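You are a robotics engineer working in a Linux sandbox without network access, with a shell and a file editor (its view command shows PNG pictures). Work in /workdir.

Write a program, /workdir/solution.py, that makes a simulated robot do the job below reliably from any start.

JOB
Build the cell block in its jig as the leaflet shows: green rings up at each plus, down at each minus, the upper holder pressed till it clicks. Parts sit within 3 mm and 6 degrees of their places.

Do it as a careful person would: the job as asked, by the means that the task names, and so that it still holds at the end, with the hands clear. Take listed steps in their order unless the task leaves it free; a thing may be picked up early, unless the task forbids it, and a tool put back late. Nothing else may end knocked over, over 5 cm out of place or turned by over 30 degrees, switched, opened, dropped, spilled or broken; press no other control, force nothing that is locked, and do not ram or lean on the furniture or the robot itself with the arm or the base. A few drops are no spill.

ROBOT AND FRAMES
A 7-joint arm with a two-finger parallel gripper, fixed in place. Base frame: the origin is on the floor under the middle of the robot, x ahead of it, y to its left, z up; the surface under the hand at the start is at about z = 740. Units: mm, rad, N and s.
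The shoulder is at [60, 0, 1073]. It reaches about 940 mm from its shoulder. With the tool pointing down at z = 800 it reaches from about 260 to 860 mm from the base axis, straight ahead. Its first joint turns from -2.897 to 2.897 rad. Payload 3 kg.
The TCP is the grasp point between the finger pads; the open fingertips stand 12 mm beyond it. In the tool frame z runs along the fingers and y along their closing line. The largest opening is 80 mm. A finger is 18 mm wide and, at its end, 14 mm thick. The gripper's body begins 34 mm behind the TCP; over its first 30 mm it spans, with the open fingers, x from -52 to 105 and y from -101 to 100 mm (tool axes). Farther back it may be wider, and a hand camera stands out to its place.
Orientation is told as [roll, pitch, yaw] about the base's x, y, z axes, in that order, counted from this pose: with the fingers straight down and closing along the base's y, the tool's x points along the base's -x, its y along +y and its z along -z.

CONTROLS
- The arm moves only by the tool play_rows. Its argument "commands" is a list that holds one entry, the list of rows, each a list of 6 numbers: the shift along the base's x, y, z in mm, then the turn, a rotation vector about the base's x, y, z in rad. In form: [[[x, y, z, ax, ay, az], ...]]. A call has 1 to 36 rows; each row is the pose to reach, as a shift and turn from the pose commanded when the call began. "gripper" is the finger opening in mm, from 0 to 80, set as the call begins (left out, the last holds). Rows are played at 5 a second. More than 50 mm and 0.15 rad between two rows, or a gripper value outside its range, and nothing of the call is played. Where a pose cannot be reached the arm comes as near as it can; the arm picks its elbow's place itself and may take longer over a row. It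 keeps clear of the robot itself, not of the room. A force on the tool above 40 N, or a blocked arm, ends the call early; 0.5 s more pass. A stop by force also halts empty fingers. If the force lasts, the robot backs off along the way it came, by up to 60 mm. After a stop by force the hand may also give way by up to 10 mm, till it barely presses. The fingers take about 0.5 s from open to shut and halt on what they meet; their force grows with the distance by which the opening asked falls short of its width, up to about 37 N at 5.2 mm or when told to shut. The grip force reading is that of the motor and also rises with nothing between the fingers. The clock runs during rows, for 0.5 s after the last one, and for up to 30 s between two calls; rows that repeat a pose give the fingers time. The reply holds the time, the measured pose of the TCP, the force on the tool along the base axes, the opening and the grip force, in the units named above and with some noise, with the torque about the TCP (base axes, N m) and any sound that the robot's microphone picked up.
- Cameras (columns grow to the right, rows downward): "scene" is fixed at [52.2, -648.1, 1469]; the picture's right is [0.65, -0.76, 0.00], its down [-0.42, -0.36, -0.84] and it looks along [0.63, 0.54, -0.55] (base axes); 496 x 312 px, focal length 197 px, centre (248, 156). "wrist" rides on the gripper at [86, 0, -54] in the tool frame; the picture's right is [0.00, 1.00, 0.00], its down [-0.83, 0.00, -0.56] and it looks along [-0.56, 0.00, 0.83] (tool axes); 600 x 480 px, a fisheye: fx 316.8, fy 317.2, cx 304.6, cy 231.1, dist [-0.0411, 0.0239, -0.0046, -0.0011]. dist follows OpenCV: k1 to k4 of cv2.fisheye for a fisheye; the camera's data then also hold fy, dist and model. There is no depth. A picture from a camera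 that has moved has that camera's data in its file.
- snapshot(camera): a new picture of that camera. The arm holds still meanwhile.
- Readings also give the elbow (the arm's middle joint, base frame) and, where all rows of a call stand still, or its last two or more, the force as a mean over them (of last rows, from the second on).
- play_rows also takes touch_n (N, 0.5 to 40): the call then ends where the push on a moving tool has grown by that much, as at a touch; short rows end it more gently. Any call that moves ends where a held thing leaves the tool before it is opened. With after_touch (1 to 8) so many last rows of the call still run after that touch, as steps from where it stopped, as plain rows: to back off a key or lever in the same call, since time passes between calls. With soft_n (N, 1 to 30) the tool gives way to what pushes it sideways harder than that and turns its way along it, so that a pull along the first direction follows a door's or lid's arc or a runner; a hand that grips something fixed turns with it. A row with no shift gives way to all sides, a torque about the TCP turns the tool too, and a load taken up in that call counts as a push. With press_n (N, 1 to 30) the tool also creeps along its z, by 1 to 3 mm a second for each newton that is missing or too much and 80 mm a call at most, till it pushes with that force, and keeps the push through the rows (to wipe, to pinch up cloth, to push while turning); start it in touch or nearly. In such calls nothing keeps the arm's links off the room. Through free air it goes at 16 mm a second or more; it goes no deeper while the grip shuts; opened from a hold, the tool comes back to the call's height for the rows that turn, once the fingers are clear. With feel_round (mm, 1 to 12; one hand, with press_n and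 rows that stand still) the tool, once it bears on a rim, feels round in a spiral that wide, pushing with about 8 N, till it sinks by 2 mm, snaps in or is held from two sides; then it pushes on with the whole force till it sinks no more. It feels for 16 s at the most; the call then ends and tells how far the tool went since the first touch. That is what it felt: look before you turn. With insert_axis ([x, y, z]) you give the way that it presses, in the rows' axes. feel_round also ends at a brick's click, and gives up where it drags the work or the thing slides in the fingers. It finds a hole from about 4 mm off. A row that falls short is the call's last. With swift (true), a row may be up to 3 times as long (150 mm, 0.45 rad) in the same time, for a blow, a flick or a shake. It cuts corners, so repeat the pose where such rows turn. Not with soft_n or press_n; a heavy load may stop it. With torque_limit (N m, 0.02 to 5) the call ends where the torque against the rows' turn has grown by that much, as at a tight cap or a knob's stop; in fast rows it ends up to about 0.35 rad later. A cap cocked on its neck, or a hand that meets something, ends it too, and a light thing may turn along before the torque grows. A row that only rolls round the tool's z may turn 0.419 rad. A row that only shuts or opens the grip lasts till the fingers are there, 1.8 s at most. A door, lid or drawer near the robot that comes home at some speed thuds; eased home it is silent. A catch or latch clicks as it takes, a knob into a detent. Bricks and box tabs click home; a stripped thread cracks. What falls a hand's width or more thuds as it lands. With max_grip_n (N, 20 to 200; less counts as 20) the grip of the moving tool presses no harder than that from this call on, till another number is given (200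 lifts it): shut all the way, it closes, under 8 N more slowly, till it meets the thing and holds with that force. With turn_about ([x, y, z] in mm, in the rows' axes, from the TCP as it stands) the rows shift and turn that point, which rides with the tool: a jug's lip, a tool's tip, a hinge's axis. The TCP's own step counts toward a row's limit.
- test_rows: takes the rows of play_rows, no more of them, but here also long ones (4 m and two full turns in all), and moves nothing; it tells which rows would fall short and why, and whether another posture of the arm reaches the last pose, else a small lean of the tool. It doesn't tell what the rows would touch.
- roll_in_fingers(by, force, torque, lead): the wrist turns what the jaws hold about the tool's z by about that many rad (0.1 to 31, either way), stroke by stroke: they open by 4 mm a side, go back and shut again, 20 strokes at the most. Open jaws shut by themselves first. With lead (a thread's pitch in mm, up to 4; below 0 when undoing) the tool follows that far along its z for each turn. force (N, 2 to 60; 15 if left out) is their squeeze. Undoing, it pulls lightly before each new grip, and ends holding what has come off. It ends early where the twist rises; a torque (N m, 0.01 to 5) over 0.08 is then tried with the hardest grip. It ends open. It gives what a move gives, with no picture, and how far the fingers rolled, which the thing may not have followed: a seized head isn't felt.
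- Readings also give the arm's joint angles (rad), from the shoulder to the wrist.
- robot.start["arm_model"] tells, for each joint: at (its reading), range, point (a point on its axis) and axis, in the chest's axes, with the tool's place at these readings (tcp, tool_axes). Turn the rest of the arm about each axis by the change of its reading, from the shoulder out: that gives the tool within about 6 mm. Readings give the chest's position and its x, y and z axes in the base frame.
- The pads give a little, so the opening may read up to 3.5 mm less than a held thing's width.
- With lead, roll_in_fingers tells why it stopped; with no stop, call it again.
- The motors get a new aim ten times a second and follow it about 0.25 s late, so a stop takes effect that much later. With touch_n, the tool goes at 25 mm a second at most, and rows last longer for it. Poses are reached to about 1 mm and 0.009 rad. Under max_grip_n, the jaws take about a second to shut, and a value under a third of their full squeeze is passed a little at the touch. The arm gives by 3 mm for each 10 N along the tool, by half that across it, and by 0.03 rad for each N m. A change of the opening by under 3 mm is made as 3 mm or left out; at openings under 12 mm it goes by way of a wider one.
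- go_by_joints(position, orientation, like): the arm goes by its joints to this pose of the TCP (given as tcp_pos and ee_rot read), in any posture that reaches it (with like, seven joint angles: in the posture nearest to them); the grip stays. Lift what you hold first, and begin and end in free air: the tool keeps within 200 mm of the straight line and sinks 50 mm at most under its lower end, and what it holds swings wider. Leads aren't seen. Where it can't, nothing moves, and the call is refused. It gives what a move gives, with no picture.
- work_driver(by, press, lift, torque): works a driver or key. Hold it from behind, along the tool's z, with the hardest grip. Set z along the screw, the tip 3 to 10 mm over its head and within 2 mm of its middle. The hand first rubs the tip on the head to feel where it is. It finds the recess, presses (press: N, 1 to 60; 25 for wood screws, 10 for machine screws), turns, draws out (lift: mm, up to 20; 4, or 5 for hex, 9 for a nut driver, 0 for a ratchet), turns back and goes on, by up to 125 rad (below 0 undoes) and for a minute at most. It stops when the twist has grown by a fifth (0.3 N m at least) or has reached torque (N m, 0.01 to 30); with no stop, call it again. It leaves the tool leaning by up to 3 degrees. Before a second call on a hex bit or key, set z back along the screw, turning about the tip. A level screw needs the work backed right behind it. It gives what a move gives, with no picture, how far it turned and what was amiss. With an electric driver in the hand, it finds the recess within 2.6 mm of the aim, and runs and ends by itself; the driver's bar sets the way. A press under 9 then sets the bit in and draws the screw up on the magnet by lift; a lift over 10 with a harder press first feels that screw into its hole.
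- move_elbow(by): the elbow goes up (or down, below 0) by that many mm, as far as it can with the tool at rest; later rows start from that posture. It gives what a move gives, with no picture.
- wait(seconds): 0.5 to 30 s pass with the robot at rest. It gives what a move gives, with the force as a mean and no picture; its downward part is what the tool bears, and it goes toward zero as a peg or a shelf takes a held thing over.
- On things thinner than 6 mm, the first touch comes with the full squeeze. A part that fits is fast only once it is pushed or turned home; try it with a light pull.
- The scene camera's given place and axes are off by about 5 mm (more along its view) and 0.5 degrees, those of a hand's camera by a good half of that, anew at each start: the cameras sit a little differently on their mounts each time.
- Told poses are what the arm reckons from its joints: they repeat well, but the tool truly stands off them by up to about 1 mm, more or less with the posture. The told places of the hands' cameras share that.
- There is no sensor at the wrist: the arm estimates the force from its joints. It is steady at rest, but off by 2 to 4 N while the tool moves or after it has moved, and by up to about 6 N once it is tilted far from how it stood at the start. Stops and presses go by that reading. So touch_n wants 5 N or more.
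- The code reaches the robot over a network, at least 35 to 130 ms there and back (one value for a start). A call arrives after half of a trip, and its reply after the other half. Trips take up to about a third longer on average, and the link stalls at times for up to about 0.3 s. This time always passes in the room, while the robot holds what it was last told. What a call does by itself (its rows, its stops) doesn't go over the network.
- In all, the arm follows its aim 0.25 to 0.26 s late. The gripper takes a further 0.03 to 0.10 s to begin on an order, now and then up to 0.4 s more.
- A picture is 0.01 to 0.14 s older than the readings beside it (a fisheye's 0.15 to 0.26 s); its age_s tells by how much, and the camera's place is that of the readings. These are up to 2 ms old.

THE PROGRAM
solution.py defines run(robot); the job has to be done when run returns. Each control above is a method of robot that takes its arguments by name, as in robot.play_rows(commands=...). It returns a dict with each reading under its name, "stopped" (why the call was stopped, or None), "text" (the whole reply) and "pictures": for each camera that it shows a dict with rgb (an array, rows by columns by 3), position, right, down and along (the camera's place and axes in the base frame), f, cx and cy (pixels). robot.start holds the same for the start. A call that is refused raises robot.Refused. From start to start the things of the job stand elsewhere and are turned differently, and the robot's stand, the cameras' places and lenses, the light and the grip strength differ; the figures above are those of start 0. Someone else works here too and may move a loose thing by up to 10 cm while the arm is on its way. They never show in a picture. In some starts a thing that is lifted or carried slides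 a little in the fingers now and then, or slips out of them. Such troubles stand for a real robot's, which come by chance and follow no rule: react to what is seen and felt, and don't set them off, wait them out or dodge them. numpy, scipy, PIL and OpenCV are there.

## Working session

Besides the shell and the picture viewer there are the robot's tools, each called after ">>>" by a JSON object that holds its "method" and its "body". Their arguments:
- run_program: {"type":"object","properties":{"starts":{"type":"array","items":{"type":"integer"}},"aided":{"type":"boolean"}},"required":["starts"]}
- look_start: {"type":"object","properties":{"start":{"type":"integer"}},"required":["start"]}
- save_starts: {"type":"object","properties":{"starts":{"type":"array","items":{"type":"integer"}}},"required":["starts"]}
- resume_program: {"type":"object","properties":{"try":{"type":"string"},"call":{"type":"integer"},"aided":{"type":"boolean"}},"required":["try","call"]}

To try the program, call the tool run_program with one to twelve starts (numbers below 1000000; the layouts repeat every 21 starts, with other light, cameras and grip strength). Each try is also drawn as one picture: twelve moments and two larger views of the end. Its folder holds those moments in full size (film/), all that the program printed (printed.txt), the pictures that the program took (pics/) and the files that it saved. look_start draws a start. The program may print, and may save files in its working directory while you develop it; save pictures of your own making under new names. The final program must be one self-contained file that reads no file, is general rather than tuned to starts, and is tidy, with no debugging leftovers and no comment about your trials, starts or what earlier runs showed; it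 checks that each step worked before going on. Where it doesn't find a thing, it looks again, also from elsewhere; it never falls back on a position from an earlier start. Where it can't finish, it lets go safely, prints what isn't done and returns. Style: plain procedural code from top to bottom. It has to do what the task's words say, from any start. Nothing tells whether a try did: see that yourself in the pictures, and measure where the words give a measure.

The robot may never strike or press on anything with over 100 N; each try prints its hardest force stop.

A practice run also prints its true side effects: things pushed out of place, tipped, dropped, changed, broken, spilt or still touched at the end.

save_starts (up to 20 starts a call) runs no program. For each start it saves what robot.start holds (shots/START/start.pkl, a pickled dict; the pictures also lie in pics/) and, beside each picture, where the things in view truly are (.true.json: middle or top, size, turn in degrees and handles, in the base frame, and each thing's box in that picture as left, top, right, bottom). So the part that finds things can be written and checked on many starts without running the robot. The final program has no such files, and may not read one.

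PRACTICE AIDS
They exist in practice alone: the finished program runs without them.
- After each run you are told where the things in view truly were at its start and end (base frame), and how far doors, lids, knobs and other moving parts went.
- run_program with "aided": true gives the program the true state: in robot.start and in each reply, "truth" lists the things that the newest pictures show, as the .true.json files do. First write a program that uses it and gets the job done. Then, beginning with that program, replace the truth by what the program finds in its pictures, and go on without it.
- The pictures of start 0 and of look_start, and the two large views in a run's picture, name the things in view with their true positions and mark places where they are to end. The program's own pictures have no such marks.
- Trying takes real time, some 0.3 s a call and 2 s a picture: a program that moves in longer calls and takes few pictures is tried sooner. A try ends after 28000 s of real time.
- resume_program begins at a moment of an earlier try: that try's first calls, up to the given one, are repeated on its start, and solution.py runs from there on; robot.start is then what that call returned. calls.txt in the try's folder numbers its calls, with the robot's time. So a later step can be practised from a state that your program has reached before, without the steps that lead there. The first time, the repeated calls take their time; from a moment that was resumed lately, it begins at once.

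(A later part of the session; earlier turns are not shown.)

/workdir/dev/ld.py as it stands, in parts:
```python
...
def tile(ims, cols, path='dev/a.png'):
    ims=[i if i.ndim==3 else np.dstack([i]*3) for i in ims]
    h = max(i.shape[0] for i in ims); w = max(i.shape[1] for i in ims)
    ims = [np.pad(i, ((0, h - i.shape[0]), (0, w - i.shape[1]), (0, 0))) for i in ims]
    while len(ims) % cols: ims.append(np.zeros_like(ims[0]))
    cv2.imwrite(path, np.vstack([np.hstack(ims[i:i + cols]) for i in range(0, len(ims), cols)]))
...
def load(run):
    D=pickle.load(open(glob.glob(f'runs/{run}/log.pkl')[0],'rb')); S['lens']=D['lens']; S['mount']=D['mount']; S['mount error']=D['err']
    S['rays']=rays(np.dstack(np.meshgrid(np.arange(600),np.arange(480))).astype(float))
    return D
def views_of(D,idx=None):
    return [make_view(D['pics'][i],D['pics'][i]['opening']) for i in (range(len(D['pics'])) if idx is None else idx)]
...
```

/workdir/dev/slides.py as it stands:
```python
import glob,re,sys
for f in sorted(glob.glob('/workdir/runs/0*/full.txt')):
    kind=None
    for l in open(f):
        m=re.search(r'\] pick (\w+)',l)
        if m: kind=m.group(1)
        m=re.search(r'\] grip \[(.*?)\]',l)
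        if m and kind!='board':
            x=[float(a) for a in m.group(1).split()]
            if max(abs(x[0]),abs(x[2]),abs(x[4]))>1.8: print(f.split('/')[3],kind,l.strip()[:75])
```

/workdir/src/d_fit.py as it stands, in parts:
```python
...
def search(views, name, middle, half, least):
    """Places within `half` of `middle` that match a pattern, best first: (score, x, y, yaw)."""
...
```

>>> {"method": "run_program", "body": {"starts": [3,4,5,7,8,9,10,11,12,13,14,18]}}

```text
start 3: the program ran to its end; ended at 841 s after 450 calls; force stops 0; side effects: none; picture: runs/023_start3/film.png
truly, at the start (base frame, mm): black lower holder middle [786.0, 199.0, 776.0], turned 131.0 degrees; green sensing board middle [599.0, 552.0, 781.0], turned 5.0 degrees; banded cell middle [909.0, -185.0, 775.0], turned 98.0 degrees; banded cell middle [706.0, -186.0, 781.0], turned -22.0 degrees; banded cell middle [756.0, -228.0, 781.0], turned 119.0 degrees; banded cell middle [710.0, -232.0, 781.0], turned 72.0 degrees; banded cell middle [879.0, -138.0, 775.0], turned -72.0 degrees; banded cell middle [584.0, 270.0, 775.0], turned 74.0 degrees; banded cell middle [702.0, -140.0, 781.0], turned -116.0 degrees; banded cell middle [737.0, 326.0, 781.0], turned -173.0 degrees; banded cell middle [741.0, 372.0, 781.0], turned 93.0 degrees; banded cell middle [551.0, 360.0, 775.0], turned 63.0 degrees; banded cell middle [695.0, 376.0, 781.0], turned 46.0 degrees; banded cell middle [744.0, 418.0, 781.0], turned -1.0 degrees; tabbed nickel plate middle [721.0, -325.0, 750.0], turned 66.0 degrees; tabbed nickel plate middle [580.0, -240.0, 750.0], turned -25.0 degrees
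truly, at the end (base frame, mm): black lower holder middle [644.0, 99.0, 786.0], turned 90.0 degrees; banded cell middle [627.0, 161.0, 787.0], turned -51.0 degrees; banded cell middle [627.0, 136.0, 788.0], turned -136.0 degrees; banded cell middle [627.0, 87.0, 787.0], turned -4.0 degrees; banded cell middle [627.0, 62.0, 787.0], turned 43.0 degrees; banded cell middle [627.0, 38.0, 787.0], turned 168.0 degrees; banded cell middle [627.0, 112.0, 787.0], turned -26.0 degrees; banded cell middle [662.0, 38.0, 787.0], turned 79.0 degrees; tabbed nickel plate middle [644.0, 149.0, 835.0], turned 90.0 degrees; tabbed nickel plate middle [645.0, 100.0, 835.0], turned 90.0 degrees; tabbed nickel plate middle [645.0, 51.0, 835.0], turned 90.0 degrees; blue upper holder middle [644.0, 99.0, 821.0], turned -90.0 degrees; yellow cell caddy middle [729.0, -184.0, 752.0], turned -85.0 degrees; yellow cell caddy middle [717.0, 374.0, 752.0], turned -93.0 degrees; leaflet middle [1056.0, 61.0, 873.0], turned -84.0 degrees
The cell block is built.

start 4: the program ran to its end; ended at 708 s after 349 calls; force stops 0; side effects: none; picture: runs/023_start4/film.png
truly, at the start (base frame, mm): black lower holder middle [754.0, 230.0, 776.0], turned -178.0 degrees; green sensing board middle [639.0, 625.0, 781.0], turned -21.0 degrees; banded cell middle [875.0, -38.0, 775.0], turned -83.0 degrees; banded cell middle [518.0, -109.0, 775.0], turned -15.0 degrees; banded cell middle [725.0, -180.0, 781.0], turned 116.0 degrees; banded cell middle [679.0, -182.0, 781.0], turned 69.0 degrees; banded cell middle [831.0, -64.0, 775.0], turned 105.0 degrees; banded cell middle [673.0, 387.0, 781.0], turned 155.0 degrees; banded cell middle [675.0, -90.0, 781.0],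 turned -119.0 degrees; banded cell middle [719.0, 395.0, 781.0], turned -158.0 degrees; banded cell middle [792.0, 495.0, 775.0], turned -89.0 degrees; banded cell middle [657.0, 478.0, 781.0], turned -33.0 degrees; banded cell middle [665.0, 432.0, 781.0], turned 61.0 degrees; banded cell middle [702.0, 486.0, 781.0], turned 14.0 degrees; tabbed nickel plate middle [486.0, -6.0, 750.0], turned -12.0 degrees; tabbed nickel plate middle [645.0, -262.0, 750.0], turned -8.0 degrees
truly, at the end (base frame, mm): black lower holder middle [595.0, 149.0, 786.0], turned 90.0 degrees; green sensing board middle [639.0, 625.0, 781.0], turned -21.0 degrees; banded cell middle [613.0, 211.0, 787.0], turned 21.0 degrees; banded cell middle [578.0, 162.0, 787.0], turned -4.0 degrees; banded cell middle [578.0, 186.0, 787.0], turned 41.0 degrees; banded cell middle [496.0, 73.0, 751.0], turned 92.0 degrees; banded cell middle [613.0, 161.0, 787.0], turned 123.0 degrees; banded cell middle [577.0, 211.0, 787.0], turned 127.0 degrees; banded cell middle [578.0, 137.0, 787.0], turned 167.0 degrees; banded cell middle [613.0, 137.0, 787.0], turned -126.0 degrees; banded cell middle [577.0, 112.0, 787.0], turned 113.0 degrees; banded cell middle [613.0, 112.0, 787.0], turned -48.0 degrees; banded cell middle [613.0, 88.0, 787.0], turned 92.0 degrees; banded cell middle [613.0, 186.0, 787.0], turned 43.0 degrees; tabbed nickel plate middle [486.0, -6.0, 750.0], turned -12.0 degrees; tabbed nickel plate middle [645.0, -262.0, 750.0], turned -8.0 degrees
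minus cell in the near row, column 4: the cell does not sit in its place
minus cell in the near row, column 6: the arm stopped: out of reach
Stopped: the arm stopped: out of reach. Not done: minus cell in the near row, column 6; board; upper holder; nickel plate 1; nickel plate 2; nickel pl

start 5: the program ran to its end; ended at 937 s after 472 calls; force stops 0; side effects: none; picture: runs/023_start5/film.png
truly, at the start (base frame, mm): black lower holder middle [812.0, 233.0, 776.0], turned -17.0 degrees; green sensing board middle [620.0, 609.0, 781.0], turned 28.0 degrees; banded cell middle [808.0, -169.0, 781.0], turned 16.0 degrees; banded cell middle [652.0, -77.0, 775.0], turned 104.0 degrees; banded cell middle [805.0, -215.0, 781.0], turned 110.0 degrees; banded cell middle [759.0, -211.0, 781.0], turned 63.0 degrees; banded cell middle [758.0, -37.0, 775.0], turned 156.0 degrees; banded cell middle [624.0, 322.0, 775.0], turned 0.0 degrees; banded cell middle [766.0, -120.0, 781.0], turned -125.0 degrees; banded cell middle [759.0, 384.0, 781.0], turned 159.0 degrees; banded cell middle [784.0, 423.0, 781.0], turned 65.0 degrees; banded cell middle [545.0, 501.0, 775.0], turned 72.0 degrees; banded cell middle [746.0, 448.0, 781.0], turned 18.0 degrees; banded cell middle [809.0, 462.0, 781.0], turned -29.0 degrees; tabbed nickel plate middle [665.0, -404.0, 750.0], turned -13.0 degrees; tabbed nickel plate middle [501.0, -195.0, 750.0], turned 101.0 degrees
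truly, at the end (base frame, mm): black lower holder middle [645.0, 150.0, 786.0], turned -90.0 degrees; green sensing board middle [526.0, 472.0, 743.0], turned 39.0 degrees; banded cell middle [662.0, 162.0, 787.0], turned 13.0 degrees; banded cell middle [627.0, 113.0, 787.0], turned 104.0 degrees; banded cell middle [662.0, 89.0, 787.0], turned -176.0 degrees; banded cell middle [627.0, 187.0, 787.0], turned 107.0 degrees; banded cell middle [662.0, 113.0, 787.0], turned 169.0 degrees; banded cell middle [627.0, 162.0, 787.0], turned -26.0 degrees; banded cell middle [627.0, 138.0, 787.0], turned 161.0 degrees; banded cell middle [663.0, 138.0, 787.0], turned -170.0 degrees; banded cell middle [663.0, 212.0, 787.0], turned -174.0 degrees; banded cell middle [627.0, 211.0, 787.0], turned 27.0 degrees; banded cell middle [662.0, 187.0, 787.0], turned 80.0 degrees; banded cell middle [627.0, 89.0, 787.0], turned 43.0 degrees; tabbed nickel plate middle [665.0, -404.0, 750.0], turned -13.0 degrees; tabbed nickel plate middle [501.0, -195.0, 750.0], turned 101.0 degrees
plus cell in the far row, column 3: the cell slipped out of the fingers
minus cell in the near row, column 6: the cell slipped out of the fingers
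board: the board slipped out of the fingers
board: no board was found
board: no board was found
board: no board was found
board: no board was found
Stopped: gave up on the board. Not done: board; upper holder; nickel plate 1; nickel plate 2; nickel plate 3

start 7: the program ran to its end; ended at 1013 s after 530 calls; force stops 0; side effects: none; picture: runs/023_start7/film.png
truly, at the start (base frame, mm): black lower holder middle [754.0, 214.0, 776.0], turned 0.0 degrees; green sensing board middle [548.0, 566.0, 781.0], turned -42.0 degrees; banded cell middle [769.0, -170.0, 781.0], turned 22.0 degrees; banded cell middle [535.0, -74.0, 775.0], turned -135.0 degrees; banded cell middle [770.0, -216.0, 781.0], turned 116.0 degrees; banded cell middle [725.0, -218.0, 781.0], turned 69.0 degrees; banded cell middle [767.0, -124.0, 781.0], turned -72.0 degrees; banded cell middle [464.0, 183.0, 775.0], turned 55.0 degrees; banded cell middle [721.0, -126.0, 781.0], turned -119.0 degrees; banded cell middle [795.0, 349.0, 781.0], turned -171.0 degrees; banded cell middle [797.0, 395.0, 781.0], turned 95.0 degrees; banded cell middle [669.0, 405.0, 775.0], turned 166.0 degrees; banded cell middle [751.0, 397.0, 781.0], turned 48.0 degrees; banded cell middle [799.0, 441.0, 781.0], turned 1.0 degrees; tabbed nickel plate middle [610.0, -102.0, 750.0], turned 126.0 degrees; tabbed nickel plate middle [743.0, -308.0, 750.0], turned 62.0 degrees
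truly, at the end (base frame, mm): black lower holder middle [595.0, 100.0, 786.0], turned -90.0 degrees; banded cell middle [577.0, 38.0, 787.0], turned 19.0 degrees; banded cell middle [612.0, 38.0, 787.0], turned 78.0 degrees; tabbed nickel plate middle [595.0, 50.0, 835.0], turned -90.0 degrees; tabbed nickel plate middle [595.0, 148.0, 835.0], turned 90.0 degrees; tabbed nickel plate middle [595.0, 99.0, 835.0], turned -90.0 degrees; blue upper holder middle [595.0, 100.0, 821.0], turned 90.0 degrees; yellow cell caddy middle [746.0, -171.0, 752.0], turned -88.0 degrees; leaflet middle [997.0, 112.0, 873.0], turned -79.0 degrees; yellow cell caddy middle [774.0, 396.0, 752.0], turned -93.0 degrees
minus cell in the near row, column 4: the cell does not sit in its place
minus cell in the near row, column 6: no cell was found
The cell block is built.

start 8: the program ran to its end; ended at 914 s after 467 calls; force stops 0; side effects: none; picture: runs/023_start8/film.png
truly, at the start (base frame, mm): black lower holder middle [767.0, 192.0, 776.0], turned -70.0 degrees; green sensing board middle [655.0, 566.0, 781.0], turned -21.0 degrees; banded cell middle [727.0, -226.0, 781.0], turned 29.0 degrees; banded cell middle [682.0, -233.0, 781.0], turned -18.0 degrees; banded cell middle [735.0, -271.0, 781.0], turned 123.0 degrees; banded cell middle [689.0, -278.0, 781.0], turned 76.0 degrees; banded cell middle [799.0, -119.0, 775.0], turned -61.0 degrees; banded cell middle [584.0, 282.0, 775.0], turned -161.0 degrees; banded cell middle [675.0, -188.0, 781.0], turned -112.0 degrees; banded cell middle [665.0, 351.0, 781.0], turned -160.0 degrees; banded cell middle [659.0, 396.0, 781.0], turned 106.0 degrees; banded cell middle [607.0, 436.0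, 781.0], turned -35.0 degrees; banded cell middle [613.0, 390.0, 781.0], turned 59.0 degrees; banded cell middle [653.0, 442.0, 781.0], turned 12.0 degrees; tabbed nickel plate middle [860.0, -177.0, 750.0], turned 97.0 degrees; tabbed nickel plate middle [698.0, -398.0, 750.0], turned -5.0 degrees
truly, at the end (base frame, mm): black lower holder middle [595.0, 99.0, 786.0], turned -90.0 degrees; green sensing board middle [594.0, 99.0, 785.0], turned -90.0 degrees; banded cell middle [577.0, 112.0, 787.0], turned -49.0 degrees; banded cell middle [577.0, 137.0, 787.0], turned -168.0 degrees; banded cell middle [612.0, 161.0, 787.0], turned 44.0 degrees; banded cell middle [576.0, 63.0, 787.0], turned 109.0 degrees; banded cell middle [576.0, 38.0, 787.0], turned -6.0 degrees; banded cell middle [577.0, 161.0, 787.0], turned -65.0 degrees; banded cell middle [577.0, 87.0, 787.0], turned 123.0 degrees; tabbed nickel plate middle [860.0, -177.0, 750.0], turned 97.0 degrees; tabbed nickel plate middle [698.0, -398.0, 750.0], turned -5.0 degrees; tabbed nickel plate middle [593.0, -156.0, 750.0], turned 11.0 degrees; blue upper holder middle [593.0, 99.0, 829.0], turned 90.0 degrees; board stand middle [654.0, 564.0, 750.0], turned -19.0 degrees; yellow cell caddy middle [636.0, 393.0, 752.0], turned -82.0 degrees
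upper holder: the upper holder does not sit on the cells
upper holder: the lower holder is not where it was
upper holder: the lower holder is not where it was
upper holder: the lower holder is not where it was
upper holder: the lower holder is not where it was
Stopped: gave up on the upper holder. Not done: upper holder; nickel plate 1; nickel plate 2; nickel plate 3

start 9: the program ran to its end; ended at 875 s after 464 calls; force stops 0; side effects: none; picture: runs/023_start9/film.png
truly, at the start (base frame, mm): black lower holder middle [732.0, 199.0, 776.0], turned -77.0 degrees; green sensing board middle [739.0, 525.0, 781.0], turned 21.0 degrees; banded cell middle [870.0, -182.0, 775.0], turned -3.0 degrees; banded cell middle [667.0, -211.0, 781.0], turned -33.0 degrees; banded cell middle [708.0, -262.0, 781.0], turned 108.0 degrees; banded cell middle [662.0, -257.0, 781.0], turned 61.0 degrees; banded cell middle [810.0, -81.0, 775.0], turned 173.0 degrees; banded cell middle [703.0, 340.0, 775.0], turned -9.0 degrees; banded cell middle [672.0, -165.0, 781.0], turned -127.0 degrees; banded cell middle [630.0, 345.0, 781.0], turned -176.0 degrees; banded cell middle [794.0, 336.0, 775.0], turned -98.0 degrees; banded cell middle [597.0, 443.0, 781.0], turned -51.0 degrees; banded cell middle [591.0, 397.0, 781.0], turned 43.0 degrees; banded cell middle [643.0, 437.0, 781.0], turned -4.0 degrees; tabbed nickel plate middle [526.0, -131.0, 750.0], turned -135.0 degrees; tabbed nickel plate middle [580.0, -260.0, 750.0], turned 15.0 degrees
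truly, at the end (base frame, mm): black lower holder middle [595.0, 99.0, 786.0], turned -90.0 degrees; banded cell middle [578.0, 63.0, 788.0], turned -49.0 degrees; banded cell middle [578.0, 87.0, 788.0], turned 124.0 degrees; banded cell middle [578.0, 38.0, 788.0], turned 158.0 degrees; banded cell middle [613.0, 38.0, 788.0], turned 28.0 degrees; banded cell middle [578.0, 112.0, 788.0], turned -126.0 degrees; banded cell middle [578.0, 137.0, 788.0], turned -79.0 degrees; tabbed nickel plate middle [597.0, 50.0, 835.0], turned -90.0 degrees; tabbed nickel plate middle [597.0, 99.0, 835.0], turned 90.0 degrees; tabbed nickel plate middle [597.0, 148.0, 835.0], turned 90.0 degrees; blue upper holder middle [597.0, 99.0, 821.0], turned -90.0 degrees; yellow cell caddy middle [691.0, -214.0, 752.0], turned -96.0 degrees; yellow cell caddy middle [614.0, 394.0, 752.0], turned -98.0 degrees; leaflet middle [990.0, 93.0, 873.0], turned -100.0 degrees
plus cell in the far row, column 1: the cell slipped out of the fingers
The cell block is built.

start 10: the program ran to its end; ended at 808 s after 438 calls; force stops 0; side effects: none; picture: runs/023_start10/film.png
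truly, at the start (base frame, mm): black lower holder middle [704.0, 246.0, 776.0], turned -2.0 degrees; green sensing board middle [699.0, 540.0, 781.0], turned -1.0 degrees; banded cell middle [655.0, -160.0, 781.0], turned 10.0 degrees; banded cell middle [609.0, -152.0, 781.0], turned -37.0 degrees; banded cell middle [647.0, -205.0, 781.0], turned 104.0 degrees; banded cell middle [602.0, -198.0, 781.0], turned 57.0 degrees; banded cell middle [768.0, -178.0, 775.0], turned -66.0 degrees; banded cell middle [572.0, 308.0, 775.0], turned -106.0 degrees; banded cell middle [617.0, -107.0, 781.0], turned -131.0 degrees; banded cell middle [720.0, 350.0, 781.0], turned -157.0 degrees; banded cell middle [711.0, 395.0, 781.0], turned 109.0 degrees; banded cell middle [591.0, 446.0, 775.0], turned 151.0 degrees; banded cell middle [666.0, 386.0, 781.0], turned 62.0 degrees; banded cell middle [702.0, 440.0, 781.0], turned 15.0 degrees; tabbed nickel plate middle [440.0, -353.0, 750.0], turned 164.0 degrees; tabbed nickel plate middle [772.0, -451.0, 750.0], turned -67.0 degrees
truly, at the end (base frame, mm): black lower holder middle [596.0, 99.0, 786.0], turned -90.0 degrees; banded cell middle [578.0, 38.0, 787.0], turned -27.0 degrees; banded cell middle [613.0, 38.0, 787.0], turned 91.0 degrees; tabbed nickel plate middle [596.0, 50.0, 835.0], turned -89.0 degrees; tabbed nickel plate middle [596.0, 149.0, 835.0], turned -90.0 degrees; tabbed nickel plate middle [596.0, 100.0, 835.0], turned 90.0 degrees; blue upper holder middle [596.0, 99.0, 821.0], turned -90.0 degrees; yellow cell caddy middle [632.0, -156.0, 752.0], turned -100.0 degrees; yellow cell caddy middle [688.0, 390.0, 752.0], turned -79.0 degrees; leaflet middle [987.0, 114.0, 873.0], turned -97.0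 degrees
The cell block is built.

start 11: the program ran to its end; ended at 1000 s after 515 calls; force stops 0; side effects: none; picture: runs/023_start11/film.png
truly, at the start (base frame, mm): black lower holder middle [718.0, 317.0, 776.0], turned -6.0 degrees; green sensing board middle [749.0, 577.0, 781.0], turned 1.0 degrees; banded cell middle [788.0, -154.0, 775.0], turned -114.0 degrees; banded cell middle [675.0, -139.0, 781.0], turned -19.0 degrees; banded cell middle [727.0, -178.0, 781.0], turned 122.0 degrees; banded cell middle [682.0, -185.0, 781.0], turned 75.0 degrees; banded cell middle [812.0, -93.0, 775.0], turned -117.0 degrees; banded cell middle [563.0, 317.0, 775.0], turned -112.0 degrees; banded cell middle [668.0, -94.0, 781.0], turned -113.0 degrees; banded cell middle [725.0, 402.0, 781.0], turned -166.0 degrees; banded cell middle [803.0, 449.0, 775.0], turned -149.0 degrees; banded cell middle [675.0, 492.0, 781.0], turned -41.0 degrees; banded cell middle [677.0, 446.0, 781.0], turned 53.0 degrees; banded cell middle [721.0, 494.0, 781.0], turned 6.0 degrees; tabbed nickel plate middle [531.0, -114.0, 750.0], turned 75.0 degrees; tabbed nickel plate middle [500.0, -270.0, 750.0], turned 69.0 degrees
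truly, at the end (base frame, mm): black lower holder middle [594.0, 151.0, 786.0], turned -90.0 degrees; green sensing board middle [510.0, 354.0, 743.0], turned 79.0 degrees; banded cell middle [576.0, 212.0, 787.0], turned -99.0 degrees; banded cell middle [577.0, 163.0, 787.0], turned -50.0 degrees; banded cell middle [577.0, 188.0, 787.0], turned 149.0 degrees; banded cell middle [577.0, 138.0, 787.0], turned -178.0 degrees; banded cell middle [576.0, 114.0, 787.0], turned -141.0 degrees; banded cell middle [577.0, 89.0, 787.0], turned 169.0 degrees; banded cell middle [612.0, 138.0, 787.0], turned -136.0 degrees; banded cell middle [612.0, 212.0, 787.0], turned 106.0 degrees; banded cell middle [612.0, 163.0, 787.0], turned -39.0 degrees; banded cell middle [612.0, 187.0, 787.0], turned 41.0 degrees; tabbed nickel plate middle [531.0, -114.0, 750.0], turned 75.0 degrees; tabbed nickel plate middle [500.0, -270.0, 750.0], turned 69.0 degrees; tabbed nickel plate middle [717.0, -339.0, 750.0], turned 176.0 degrees; blue upper holder middle [692.0, -9.0, 748.0], turned -174.0 degrees
lower holder: the lower holder slipped out of the fingers
minus cell in the far row, column 2: the cell slipped out of the fingers
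board: the board slipped out of the fingers
board: no board was found
board: no board was found
board: no board was found
board: no board was found
Stopped: gave up on the board. Not done: board; upper holder; nickel plate 1; nickel plate 2; nickel plate 3

start 12: the program ran to its end; ended at 881 s after 445 calls; force stops 0; side effects: none; picture: runs/023_start12/film.png
truly, at the start (base frame, mm): black lower holder middle [744.0, 199.0, 776.0], turned 136.0 degrees; green sensing board middle [671.0, 534.0, 781.0], turned -30.0 degrees; banded cell middle [873.0, -192.0, 775.0], turned 40.0 degrees; banded cell middle [681.0, -211.0, 781.0], turned -31.0 degrees; banded cell middle [724.0, -260.0, 781.0], turned 110.0 degrees; banded cell middle [678.0, -256.0, 781.0], turned 63.0 degrees; banded cell middle [762.0, -88.0, 775.0], turned 153.0 degrees; banded cell middle [500.0, 363.0, 775.0], turned -57.0 degrees; banded cell middle [685.0, -165.0, 781.0], turned -125.0 degrees; banded cell middle [729.0, 338.0, 781.0], turned -177.0 degrees; banded cell middle [736.0, 384.0, 781.0], turned 89.0 degrees; banded cell middle [559.0, 443.0, 775.0], turned 1.0 degrees; banded cell middle [690.0, 391.0, 781.0], turned 42.0 degrees; banded cell middle [743.0, 429.0, 781.0], turned -5.0 degrees; tabbed nickel plate middle [547.0, -186.0, 750.0], turned 179.0 degrees; tabbed nickel plate middle [809.0, -295.0, 750.0], turned -23.0 degrees
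truly, at the end (base frame, mm): black lower holder middle [595.0, 99.0, 786.0], turned 90.0 degrees; banded cell middle [577.0, 111.0, 787.0], turned -47.0 degrees; banded cell middle [577.0, 136.0, 787.0], turned -146.0 degrees; banded cell middle [577.0, 87.0, 787.0], turned 3.0 degrees; banded cell middle [577.0, 62.0, 788.0], turned -162.0 degrees; banded cell middle [577.0, 38.0, 788.0], turned -24.0 degrees; banded cell middle [577.0, 161.0, 787.0], turned -44.0 degrees; banded cell middle [613.0, 38.0, 788.0], turned -106.0 degrees; tabbed nickel plate middle [596.0, 50.0, 835.0], turned -90.0 degrees; tabbed nickel plate middle [596.0, 149.0, 835.0], turned 90.0 degrees; tabbed nickel plate middle [596.0, 99.0, 835.0], turned -90.0 degrees; blue upper holder middle [595.0, 99.0, 821.0], turned 90.0 degrees; yellow cell caddy middle [704.0, -212.0, 752.0], turned -94.0 degrees; yellow cell caddy middle [713.0, 387.0, 752.0], turned -99.0 degrees; leaflet middle [993.0, 90.0, 873.0], turned -86.0 degrees
The cell block is built.

start 13: the program ran to its end; ended at 999 s after 513 calls; force stops 0; side effects: none; picture: runs/023_start13/film.png
truly, at the start (base frame, mm): black lower holder middle [753.0, 192.0, 776.0], turned 137.0 degrees; green sensing board middle [582.0, 568.0, 781.0], turned -15.0 degrees; banded cell middle [833.0, -191.0, 775.0], turned 150.0 degrees; banded cell middle [669.0, -203.0, 781.0], turned -24.0 degrees; banded cell middle [717.0, -247.0, 781.0], turned 117.0 degrees; banded cell middle [671.0, -249.0, 781.0], turned 70.0 degrees; banded cell middle [763.0, -141.0, 775.0], turned -11.0 degrees; banded cell middle [637.0, 318.0, 775.0], turned 84.0 degrees; banded cell middle [667.0, -157.0, 781.0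], turned -118.0 degrees; banded cell middle [738.0, 332.0, 781.0], turned -170.0 degrees; banded cell middle [811.0, 392.0, 775.0], turned 56.0 degrees; banded cell middle [655.0, 474.0, 750.0], turned 47.0 degrees; banded cell middle [694.0, 380.0, 781.0], turned 49.0 degrees; banded cell middle [742.0, 424.0, 781.0], turned 2.0 degrees; tabbed nickel plate middle [813.0, 22.0, 750.0], turned -73.0 degrees; tabbed nickel plate middle [575.0, -274.0, 750.0], turned 110.0 degrees
truly, at the end (base frame, mm): black lower holder middle [595.0, 100.0, 786.0], turned 90.0 degrees; banded cell middle [577.0, 113.0, 787.0], turned -54.0 degrees; banded cell middle [578.0, 137.0, 787.0], turned -140.0 degrees; banded cell middle [577.0, 88.0, 787.0], turned 175.0 degrees; banded cell middle [577.0, 162.0, 787.0], turned 54.0 degrees; banded cell middle [577.0, 39.0, 787.0], turned -11.0 degrees; banded cell middle [577.0, 64.0, 787.0], turned -170.0 degrees; banded cell middle [612.0, 39.0, 787.0], turned -102.0 degrees; tabbed nickel plate middle [596.0, 150.0, 835.0], turned -90.0 degrees; tabbed nickel plate middle [596.0, 101.0, 835.0], turned -91.0 degrees; tabbed nickel plate middle [595.0, 51.0, 835.0], turned 90.0 degrees; blue upper holder middle [595.0, 100.0, 821.0], turned 90.0 degrees; yellow cell caddy middle [692.0, -202.0, 752.0], turned -87.0 degrees; leaflet middle [977.0, 38.0, 873.0], turned -85.0 degrees; yellow cell caddy middle [717.0, 379.0, 752.0], turned -92.0 degrees
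nickel plate 2: the plate slipped out of the fingers
The cell block is built.

start 14: the program ran to its end; ended at 1110 s after 544 calls; force stops 0; side effects: none; picture: runs/023_start14/film.png
truly, at the start (base frame, mm): black lower holder middle [746.0, 259.0, 776.0], turned -86.0 degrees; green sensing board middle [701.0, 580.0, 781.0], turned 8.0 degrees; banded cell middle [786.0, -21.0, 775.0], turned 172.0 degrees; banded cell middle [517.0, -157.0, 775.0], turned 164.0 degrees; banded cell middle [732.0, -194.0, 781.0], turned 119.0 degrees; banded cell middle [686.0, -198.0, 781.0], turned 72.0 degrees; banded cell middle [787.0, 27.0, 775.0], turned -71.0 degrees; banded cell middle [626.0, 326.0, 775.0], turned -38.0 degrees; banded cell middle [678.0, -107.0, 781.0], turned -116.0 degrees; banded cell middle [745.0, 392.0, 781.0], turned 177.0 degrees; banded cell middle [757.0, 436.0, 781.0], turned 83.0 degrees; banded cell middle [575.0, 372.0, 775.0], turned 25.0 degrees; banded cell middle [713.0, 448.0, 781.0], turned 36.0 degrees; banded cell middle [769.0, 480.0, 781.0], turned -11.0 degrees; tabbed nickel plate middle [458.0, 45.0, 750.0], turned 43.0 degrees; tabbed nickel plate middle [479.0, -365.0, 750.0], turned 32.0 degrees
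truly, at the end (base frame, mm): black lower holder middle [595.0, 151.0, 786.0], turned -90.0 degrees; banded cell middle [578.0, 89.0, 788.0], turned 57.0 degrees; banded cell middle [614.0, 89.0, 788.0], turned -157.0 degrees; tabbed nickel plate middle [598.0, 101.0, 835.0], turned 90.0 degrees; tabbed nickel plate middle [597.0, 150.0, 835.0], turned 90.0 degrees; tabbed nickel plate middle [597.0, 199.0, 835.0], turned -90.0 degrees; blue upper holder middle [597.0, 151.0, 821.0], turned -90.0 degrees; yellow cell caddy middle [705.0, -150.0, 752.0], turned -85.0 degrees; leaflet middle [964.0, 167.0, 873.0], turned -87.0 degrees; yellow cell caddy middle [735.0, 442.0, 752.0], turned -105.0 degrees
minus cell in the near row, column 4: the cell slipped out of the fingers
minus cell in the near row, column 4: the cell slipped out of the fingers
nickel plate 3: the plate slipped out of the fingers
The cell block is built.

start 18: the program ran to its end; ended at 1205 s after 618 calls; force stops 0; side effects: none; picture: runs/023_start18/film.png
truly, at the start (base frame, mm): black lower holder middle [772.0, 252.0, 776.0], turned -145.0 degrees; green sensing board middle [670.0, 610.0, 781.0], turned 8.0 degrees; banded cell middle [732.0, -118.0, 781.0], turned 19.0 degrees; banded cell middle [537.0, -177.0, 775.0], turned 124.0 degrees; banded cell middle [731.0, -164.0, 781.0], turned 113.0 degrees; banded cell middle [685.0, -164.0, 781.0], turned 66.0 degrees; banded cell middle [874.0, -103.0, 775.0], turned 67.0 degrees; banded cell middle [695.0, 375.0, 781.0], turned 150.0 degrees; banded cell middle [686.0, -72.0, 781.0], turned -122.0 degrees; banded cell middle [741.0, 379.0, 781.0], turned -163.0 degrees; banded cell middle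 [828.0, 405.0, 775.0], turned 63.0 degrees; banded cell middle [600.0, 525.0, 775.0], turned 160.0 degrees; banded cell middle [691.0, 420.0, 781.0], turned 56.0 degrees; banded cell middle [733.0, 470.0, 781.0], turned 9.0 degrees; tabbed nickel plate middle [813.0, -37.0, 750.0], turned 94.0 degrees; tabbed nickel plate middle [606.0, -379.0, 750.0], turned 68.0 degrees
truly, at the end (base frame, mm): black lower holder middle [595.0, 151.0, 786.0], turned 90.0 degrees; banded cell middle [578.0, 89.0, 787.0], turned 146.0 degrees; banded cell middle [613.0, 89.0, 787.0], turned 85.0 degrees; tabbed nickel plate middle [596.0, 101.0, 835.0], turned 89.0 degrees; tabbed nickel plate middle [596.0, 200.0, 835.0], turned 90.0 degrees; tabbed nickel plate middle [596.0, 150.0, 835.0], turned 90.0 degrees; blue upper holder middle [596.0, 151.0, 821.0], turned -90.0 degrees; yellow cell caddy middle [709.0, -118.0, 752.0], turned -91.0 degrees; yellow cell caddy middle [714.0, 422.0, 752.0], turned -85.0 degrees; leaflet middle [989.0, 172.0, 873.0], turned -95.0 degrees
plus cell in the far row, column 1: the cell slipped out of the fingers
upper holder: the upper holder is not where it was
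nickel plate 1: the plate slipped out of the fingers
The cell block is built.
```

```bash
cd /workdir; for s in 5 9 11 13 14 18; do grep -B3 "left the tool" runs/023_start$s/full.txt | grep "pick\|left the\|landed" | sed 's/pick \([a-z]*\).*/pick \1/; s/landed.*/landed/; s/the held thing left the tool; the commanded//' | tr '\n' ' ' | sed 's/ \[\([0-9]*\) p[0-9]*\] pick/\n[\1] pick/g' | cut -c1-200; echo; done; python dev/slides.py | grep 023; f(){ grep -v "^chest\|^stopped\|CHECK" runs/$1/full.txt | awk -v a="$2" -v n=$3 '$0~a{f=1} f&&c++<n' | cut -c1-140; echo; }; f 023_start4 "STEP minus cell in the near row, column 4" 44; f 023_start8 "STEP upper" 18
```

```text
[81 p23] pick cell [83 p23] >> stopped in row 3: the held thing left the tool; the commande {} [807.6, -168.2, 915.2]
[306] pick cell [308 p73] >> stopped in row 12: the held thing left the tool; the command {'heard': 'thud, thud'} [596.5, 365.2, 919.8]
[378] pick board [380 p92] >> stopped in row 11: the held thing left the tool; the command {'heard': 'thud'} [498.7, 487.8, 920.7] 

[55 p19] pick cell [56 p19] >> stopped in row 6: the held thing left the tool; the commande {} [870.1, -182.3, 826.5] 

[33 p15] pick lower [35 p15] >> stopped in row 9: the held thing left the tool; the commande {'heard': 'thud'} [624.6, 297.2, 919.2]
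[209] pick cell [210 p53] >> stopped in row 6: the held thing left the tool; the commande {} [719.8, 494.0, 840.9] [418 p93] landed
[421] pick board [423 p93] >> stopped in row 10: the held thing left the tool; the command {'heard': 'thud'} [489.8, 311.4, 920.3] 

[448 p90] pick plate [450 p90] >> stopped in row 13: the held thing left the tool; the command {'heard': 'thud'} [578.2, -206.8, 920.9] 

[270 p59] pick cell [272 p59] >> stopped in row 16: the held thing left the tool; the command {'heard': 'thud'} [613.7, 27.5, 920.1]
[297] pick cell [298 p69] >> stopped in row 4: the held thing left the tool; the commande {} [678.0, -105.0, 842.9]
[502] pick plate [503 p113] >> stopped in row 6: the held thing left the tool; the commande {} [457.8, 45.0, 780.6] 

[59 p19] pick cell [60 p19] >> stopped in row 5: the held thing left the tool; the commande {} [828.9, 405.1, 835.3]
[467] pick plate [469 p105] >> stopped in row 13: the held thing left the tool; the command {'heard': 'thud'} [603.8, -176.3, 919.5] 

023_start13 cell [323 p66] grip [-0.28  0.13  3.39  0.19 -0.09  0.13] [0.62, 0.76, 0.7, 0.7,
023_start13 plate [478 p101] grip [ 0.01  0.05  4.52  0.   -1.18 -0.08] [0.0, -0.06, -0.12, 0
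023_start18 upper [409 p88] grip [-0.79  0.23  0.79 -0.17  3.94 -0.11] [0.68, 0.83, 0.77, 0.7
023_start18 plate [564 p127] grip [-0.35  0.41  4.03  0.24 -4.6  -0.07] [0.0, 0.94, 0.88, 0.8
023_start7 cell [322 p75] grip [ 0.59 -0.06  0.41 -0.63 -8.94 -0.07] [0.34, 0.72, 0.66, 0.6
023_start7 cell [365 p87] grip [-1.25 -0.21  0.85 -0.08 10.08  0.23] [0.49, 0.85, 0.79, 0.6
[274 p60] STEP minus cell in the near row, column 4
[274 p60] PART cell [ 678.71 -182.    782.02] [15.  0. -0.] [ -0.    0.  -38.5]
[276 p61] locate cell [ 0.11 -0.26 -0.6 ] 0.71
[278 p62] locate cell [ 0.01  0.12 -0.5 ] 0.75
[278 p62] locate cell [ 0.05 -0.05 -0.05] 0.74
[281 p62] pick cell [-0.06 -0.24  0.07 -0.11  0.   -0.01] width 19.7 43.2
[284 p63] grip [-0.27 -0.18  0.01 -0.78 -0.3   0.31] [0.7, 0.64, 0.58, 0.57, 0.29, 0.2, 0.2, 0.18, 0.24, 0.19, 0.08]
[284 p63] base [ 0.86 -0.28  0.71  0.    0.   -0.02] 0.83
[290 p63] settled [ 0.01  0.33  0.24 -0.26  0.1  -0.1 ] [2.0, -1.0, 1.3]
[291 p63] down [ 0.42 -0.79 -4.74 -0.26  0.1  -0.1 ] [1.7, -0.4, 3.6]
[292 p63] felt [ 2.38 -1.33 -2.22  0.53  0.01  1.62] ['the tool went since the first touch: [1.5, -1.6, -2.4]']
[296 p64] placed [-0.17 -5.35  4.27] [ 0. -0.  0.] 0.12
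[298 p65] placed [-4.31  1.44 -4.56] [ 0. -0.  0.] 0.19
[300 p66] placed [-4.31  1.45 -4.58] [ 0. -0.  0.] 0.11
minus cell in the near row, column 4: the cell does not sit in its place
[318 p74] STEP minus cell in the near row, column 4
[318 p74] PART cell [674.97 -90.62 781.89] [15.  0. -0.] [ -0.    0.  -38.5]
[320 p75] locate cell [ 0.22  0.27 -0.42] 0.71
[322 p76] locate cell [ 0.36  0.15 -1.07] 0.85
[322 p76] locate cell [-0.24 -0.08  0.25] 0.79
[328 p76] pick cell [ 0.31 -0.35 -0.44 -0.11 -0.17  0.33] width 19.9 43.3
[331 p77] grip [-0.02 -0.38 -0.12 -0.78 -0.12 -0.06] [0.61, 0.5, 0.44, 0.44, 0.3, 0.17, 0.17, 0.3, 0.3, 0.48, 0.45]
[331 p77] base [-0.84  0.24  0.84  0.    0.   -0.03] 0.73
[337 p77] settled [-0.6   0.1  -0.35  0.13  0.22 -0.18] [0.1, -2.0, 0.5]
[338 p77] down [-0.08 -0.39  1.06  0.13  0.22 -0.18] [0.7, -0.7, 0.6]
[342 p78] placed [ 0.24 -0.01  0.88] [ 0. -0.  0.] 0.81
[342 p78] STEP minus cell in the near row, column 6
[342 p78] nearer cell [495.15  72.18 751.83] [182.33   1.51 -36.97] [0. 0. 0.] [408.01 438.73 775.  ]
minus cell in the near row, column 6: the arm stopped: out of reach
Stopped: the arm stopped: out of reach. Not done: minus cell in the near row, column 6; board; upper holder; nickel plate 1; nickel plate 2;
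[349 p78] END 707.5

[342 p72] STEP upper holder
[344 p73] base [ 0.21  0.23  0.95  0.    0.   -0.2 ] 0.78
[344 p73] PART upper holder [756.14  -2.67 739.87] [-30.55   0.     0.  ] [-0.   0.  14.5]
[346 p74] locate upper holder [-0.33 -0.2   1.68] 0.97
[348 p75] locate upper holder [ 0.45 -0.55 -1.08] 0.81
[348 p75] locate upper holder [0.02 0.11 0.07] 0.88
[353 p75] pick upper holder [ 0.12  0.64 -0.95  0.11 -0.   -0.08] width 59.5 41.9
[356 p76] grip [ 0.02 -1.03  0.56 -0.1   0.38  0.19] [0.95, 0.89, 0.83, 0.83, 0.83, 0.35, 0.83, 0.83, 0.83, 0.83, 0.46]
[356 p76] base [ 0.41 -0.38  0.73  0.    0.    0.  ] 0.81
[362 p76] settled [ 0.14  0.29  0.24 -0.27 -0.02 -0.22] [0.1, -0.1, -1.7]
[363 p76] down [-0.9  -1.02 -6.46  0.07  0.15  0.06] [-0.8, 3.2, 2.6]
[367 p77] resting [-1.07 -0.23  7.2 ] 0.76
upper holder: the upper holder does not sit on the cells
[385 p85] STEP upper holder
[387 p86] base [ 0.19 -0.64  0.77  0.    0.    0.07] 0.08
upper holder: the lower holder is not where it was
[405 p94] STEP upper holder
[407 p95] base [-0.17 -0.27  0.49  0.    0.    0.18] 0.07
```

```bash
cd /workdir && cat > dev/felt.py <<'E'
import glob,re,sys,numpy as np
np.set_printoptions(precision=2,suppress=True,linewidth=170)
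num=lambda s:np.array([float(a) for a in s.replace(',',' ').split()])
n=0;D=[];Z={}
for f in sorted(glob.glob('/workdir/runs/%s*/full.txt'%sys.argv[1])):
    kind=None
    for l in open(f):
        m=re.search(r'\] PART (\w+).*\[(.*?)\] \[(.*?)\]$',l.strip())
        if m: kind=m.group(1); sh=abs(num(m.group(3))[2])>38; lean=np.hypot(*num(m.group(2))[1:])
        m=re.search(r'\] (grip|base|settled|down|felt) \[(.*?)\]',l)
        if m and kind=='cell':
            Z[m.group(1)]=num(m.group(2))
            if m.group(1)=='down': n+=1; D.append(np.r_[Z['down'],Z['settled'],sh,lean])
            if m.group(1)=='felt': print(f.split('/')[3][4:],l.split(']')[0],'shallow' if sh else '',round(lean),'grip',Z['grip'][[0,1,3,4]],'base',Z['base'][:2],'set',Z['settled'][:2],'down',Z['down'][:3],'felt',Z['felt'][:3])
D=np.array(D); print(n,'shallow',D[:,12].sum()); ok=D[:,2]>-2; print(D[ok].mean(0),D[ok].std(0))
E
python dev/felt.py 023; cat > dev/t31.py <<'E'
exec(open('/workdir/dev/t25.py').read().split("if __name__")[0])
ims=[]
for run,idx in (('023_start4',(63,64)),('023_start7',(61,62)),('023_start8',(76,77))):
    D=load(run)
    for i in idx:
        v=views_of(D,[i])[0]
        ims.append((255*np.clip(v['rgb'][60:440,90:520,::-1]/255,0,1)**.7).astype(np.uint8))
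tile(ims,3)
E
grep -B8 -A1 "does not sit" runs/023_start7/full.txt | cut -c1-130; python dev/t31.py
```

```text
start12 [66 p20  14 grip [-0.32  0.51 -0.03 -0.29] base [0.25 0.28] set [-0.18  0.05] down [ -3.04  -0.17 -12.81] felt [-2.16 -0.36  0.96]
start12 [306 p64 shallow 0 grip [-0.27  0.63  1.07 -0.07] base [ 0.76 -0.19] set [-0.39 -0.6 ] down [-0.17 -1.44 -4.48] felt [-2.13  1.69 11.57]
start14 [69 p20  14 grip [-0.37  1.04 -0.05 -0.29] base [0.28 1.24] set [-0.81 -0.02] down [ -3.18  -0.45 -13.01] felt [-0.77 -0.65  0.19]
start14 [335 p80 shallow 0 grip [-0.31  1.1   0.85 -0.14] base [-0.2  -0.07] set [-0.82 -0.14] down [-0.64  0.02 -4.37] felt [ 1.4   0.99 11.55]
start18 [232 p54  14 grip [-0.24  0.15 -0.52 -0.51] base [0.2  0.75] set [-0.84 -0.61] down [ -3.8   -0.73 -12.77] felt [-0.58  1.    0.42]
start4 [58 p20  7 grip [-0.33 -0.08  0.02 -0.22] base [1.12 0.56] set [-0.06 -0.24] down [ -1.78  -0.31 -12.79] felt [-2.5  -0.03  0.88]
start4 [208 p47  7 grip [-0.42 -0.07  0.26 -0.53] base [0.68 0.55] set [-0.09 -0.23] down [ -1.82  -0.16 -13.04] felt [-1.33 -0.33  0.2 ]
start4 [292 p63 shallow 0 grip [-0.27 -0.18 -0.78 -0.3 ] base [ 0.86 -0.28] set [0.01 0.33] down [ 0.42 -0.79 -4.74] felt [ 2.38 -1.33 -2.22]
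start7 [69 p20  14 grip [-0.51 -0.1   0.16 -0.38] base [0.33 0.59] set [ 0.08 -0.88] down [ -2.53  -0.63 -12.37] felt [-2.63 -0.95  1.32]
start7 [217 p48  7 grip [-0.1   0.16 -0.22 -0.44] base [0.59 0.32] set [0.11 0.1 ] down [ -1.28   0.26 -12.69] felt [-0.9   3.61  0.33]
start7 [279 p60 shallow 0 grip [-0.39 -0.08 -0.6  -0.2 ] base [0.55 0.66] set [ 0.1  -0.12] down [ 0.52 -0.05 -3.85] felt [ 1.44  0.75 -1.65]
start8 [65 p20  0 grip [-0.25 -1.   -0.24 -0.32] base [-0.06  0.51] set [0.48 0.13] down [  0.79   0.01 -12.89] felt [-1.97 -2.    0.91]
start8 [298 p64 shallow 0 grip [-0.37 -1.17 -0.44 -0.21] base [0.23 0.25] set [ 0.05 -0.03] down [ 0.65  0.15 -5.03] felt [-0.59 -0.98  8.77]
start9 [219 p54  0 grip [ 0.04  0.21 -0.53 -0.4 ] base [0.2  1.16] set [0.91 0.07] down [  0.84   0.16 -12.08] felt [-0.89  3.69  0.57]
145 shallow 37.0
[-0.17  0.04  0.32 -0.03 -0.04  0.02 -0.02 -0.02 -0.   -0.03 -0.01  0.02  0.24  2.16] [0.33 0.38 0.67 0.19 0.16 0.16 0.27 0.28 0.3  0.17 0.16 0.16 0.43 6.27]
[275 p60] grip [-0.39 -0.08  0.04 -0.6  -0.2   0.22] [0.75, 0.69, 0.63, 0.63, 0.25, 0.23, 0.21, 0.1, 0.2, 0.61, 0.63]
[275 p60] base [ 0.55  0.66  0.8   0.    0.   -0.05] 0.77
[277 p60] settled [ 0.1  -0.12  0.25  0.09  0.03  0.23] [0.0, -1.2, -0.6]
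[278 p60] down [ 0.52 -0.05 -3.85 -0.03  0.15  0.29] [-0.4, -0.6, 1.1]
[279 p60] felt [ 1.44  0.75 -1.65 -0.19  0.31 -1.03] ['the tool went since the first touch: [-0.1, -1.6, -2.1]']
[283 p61] placed [-2.01  0.98 -4.39] [ 0. -0. -0.] 0.27
[285 p62] placed [-2.2   3.05 -7.69] [ 0. -0. -0.] 0.16
[287 p63] placed [-2.32  3.73 -8.8 ] [ 0. -0. -0.] 0.18
minus cell in the near row, column 4: the cell does not sit in its place
[305 p71] CHECKPOINT stock
```

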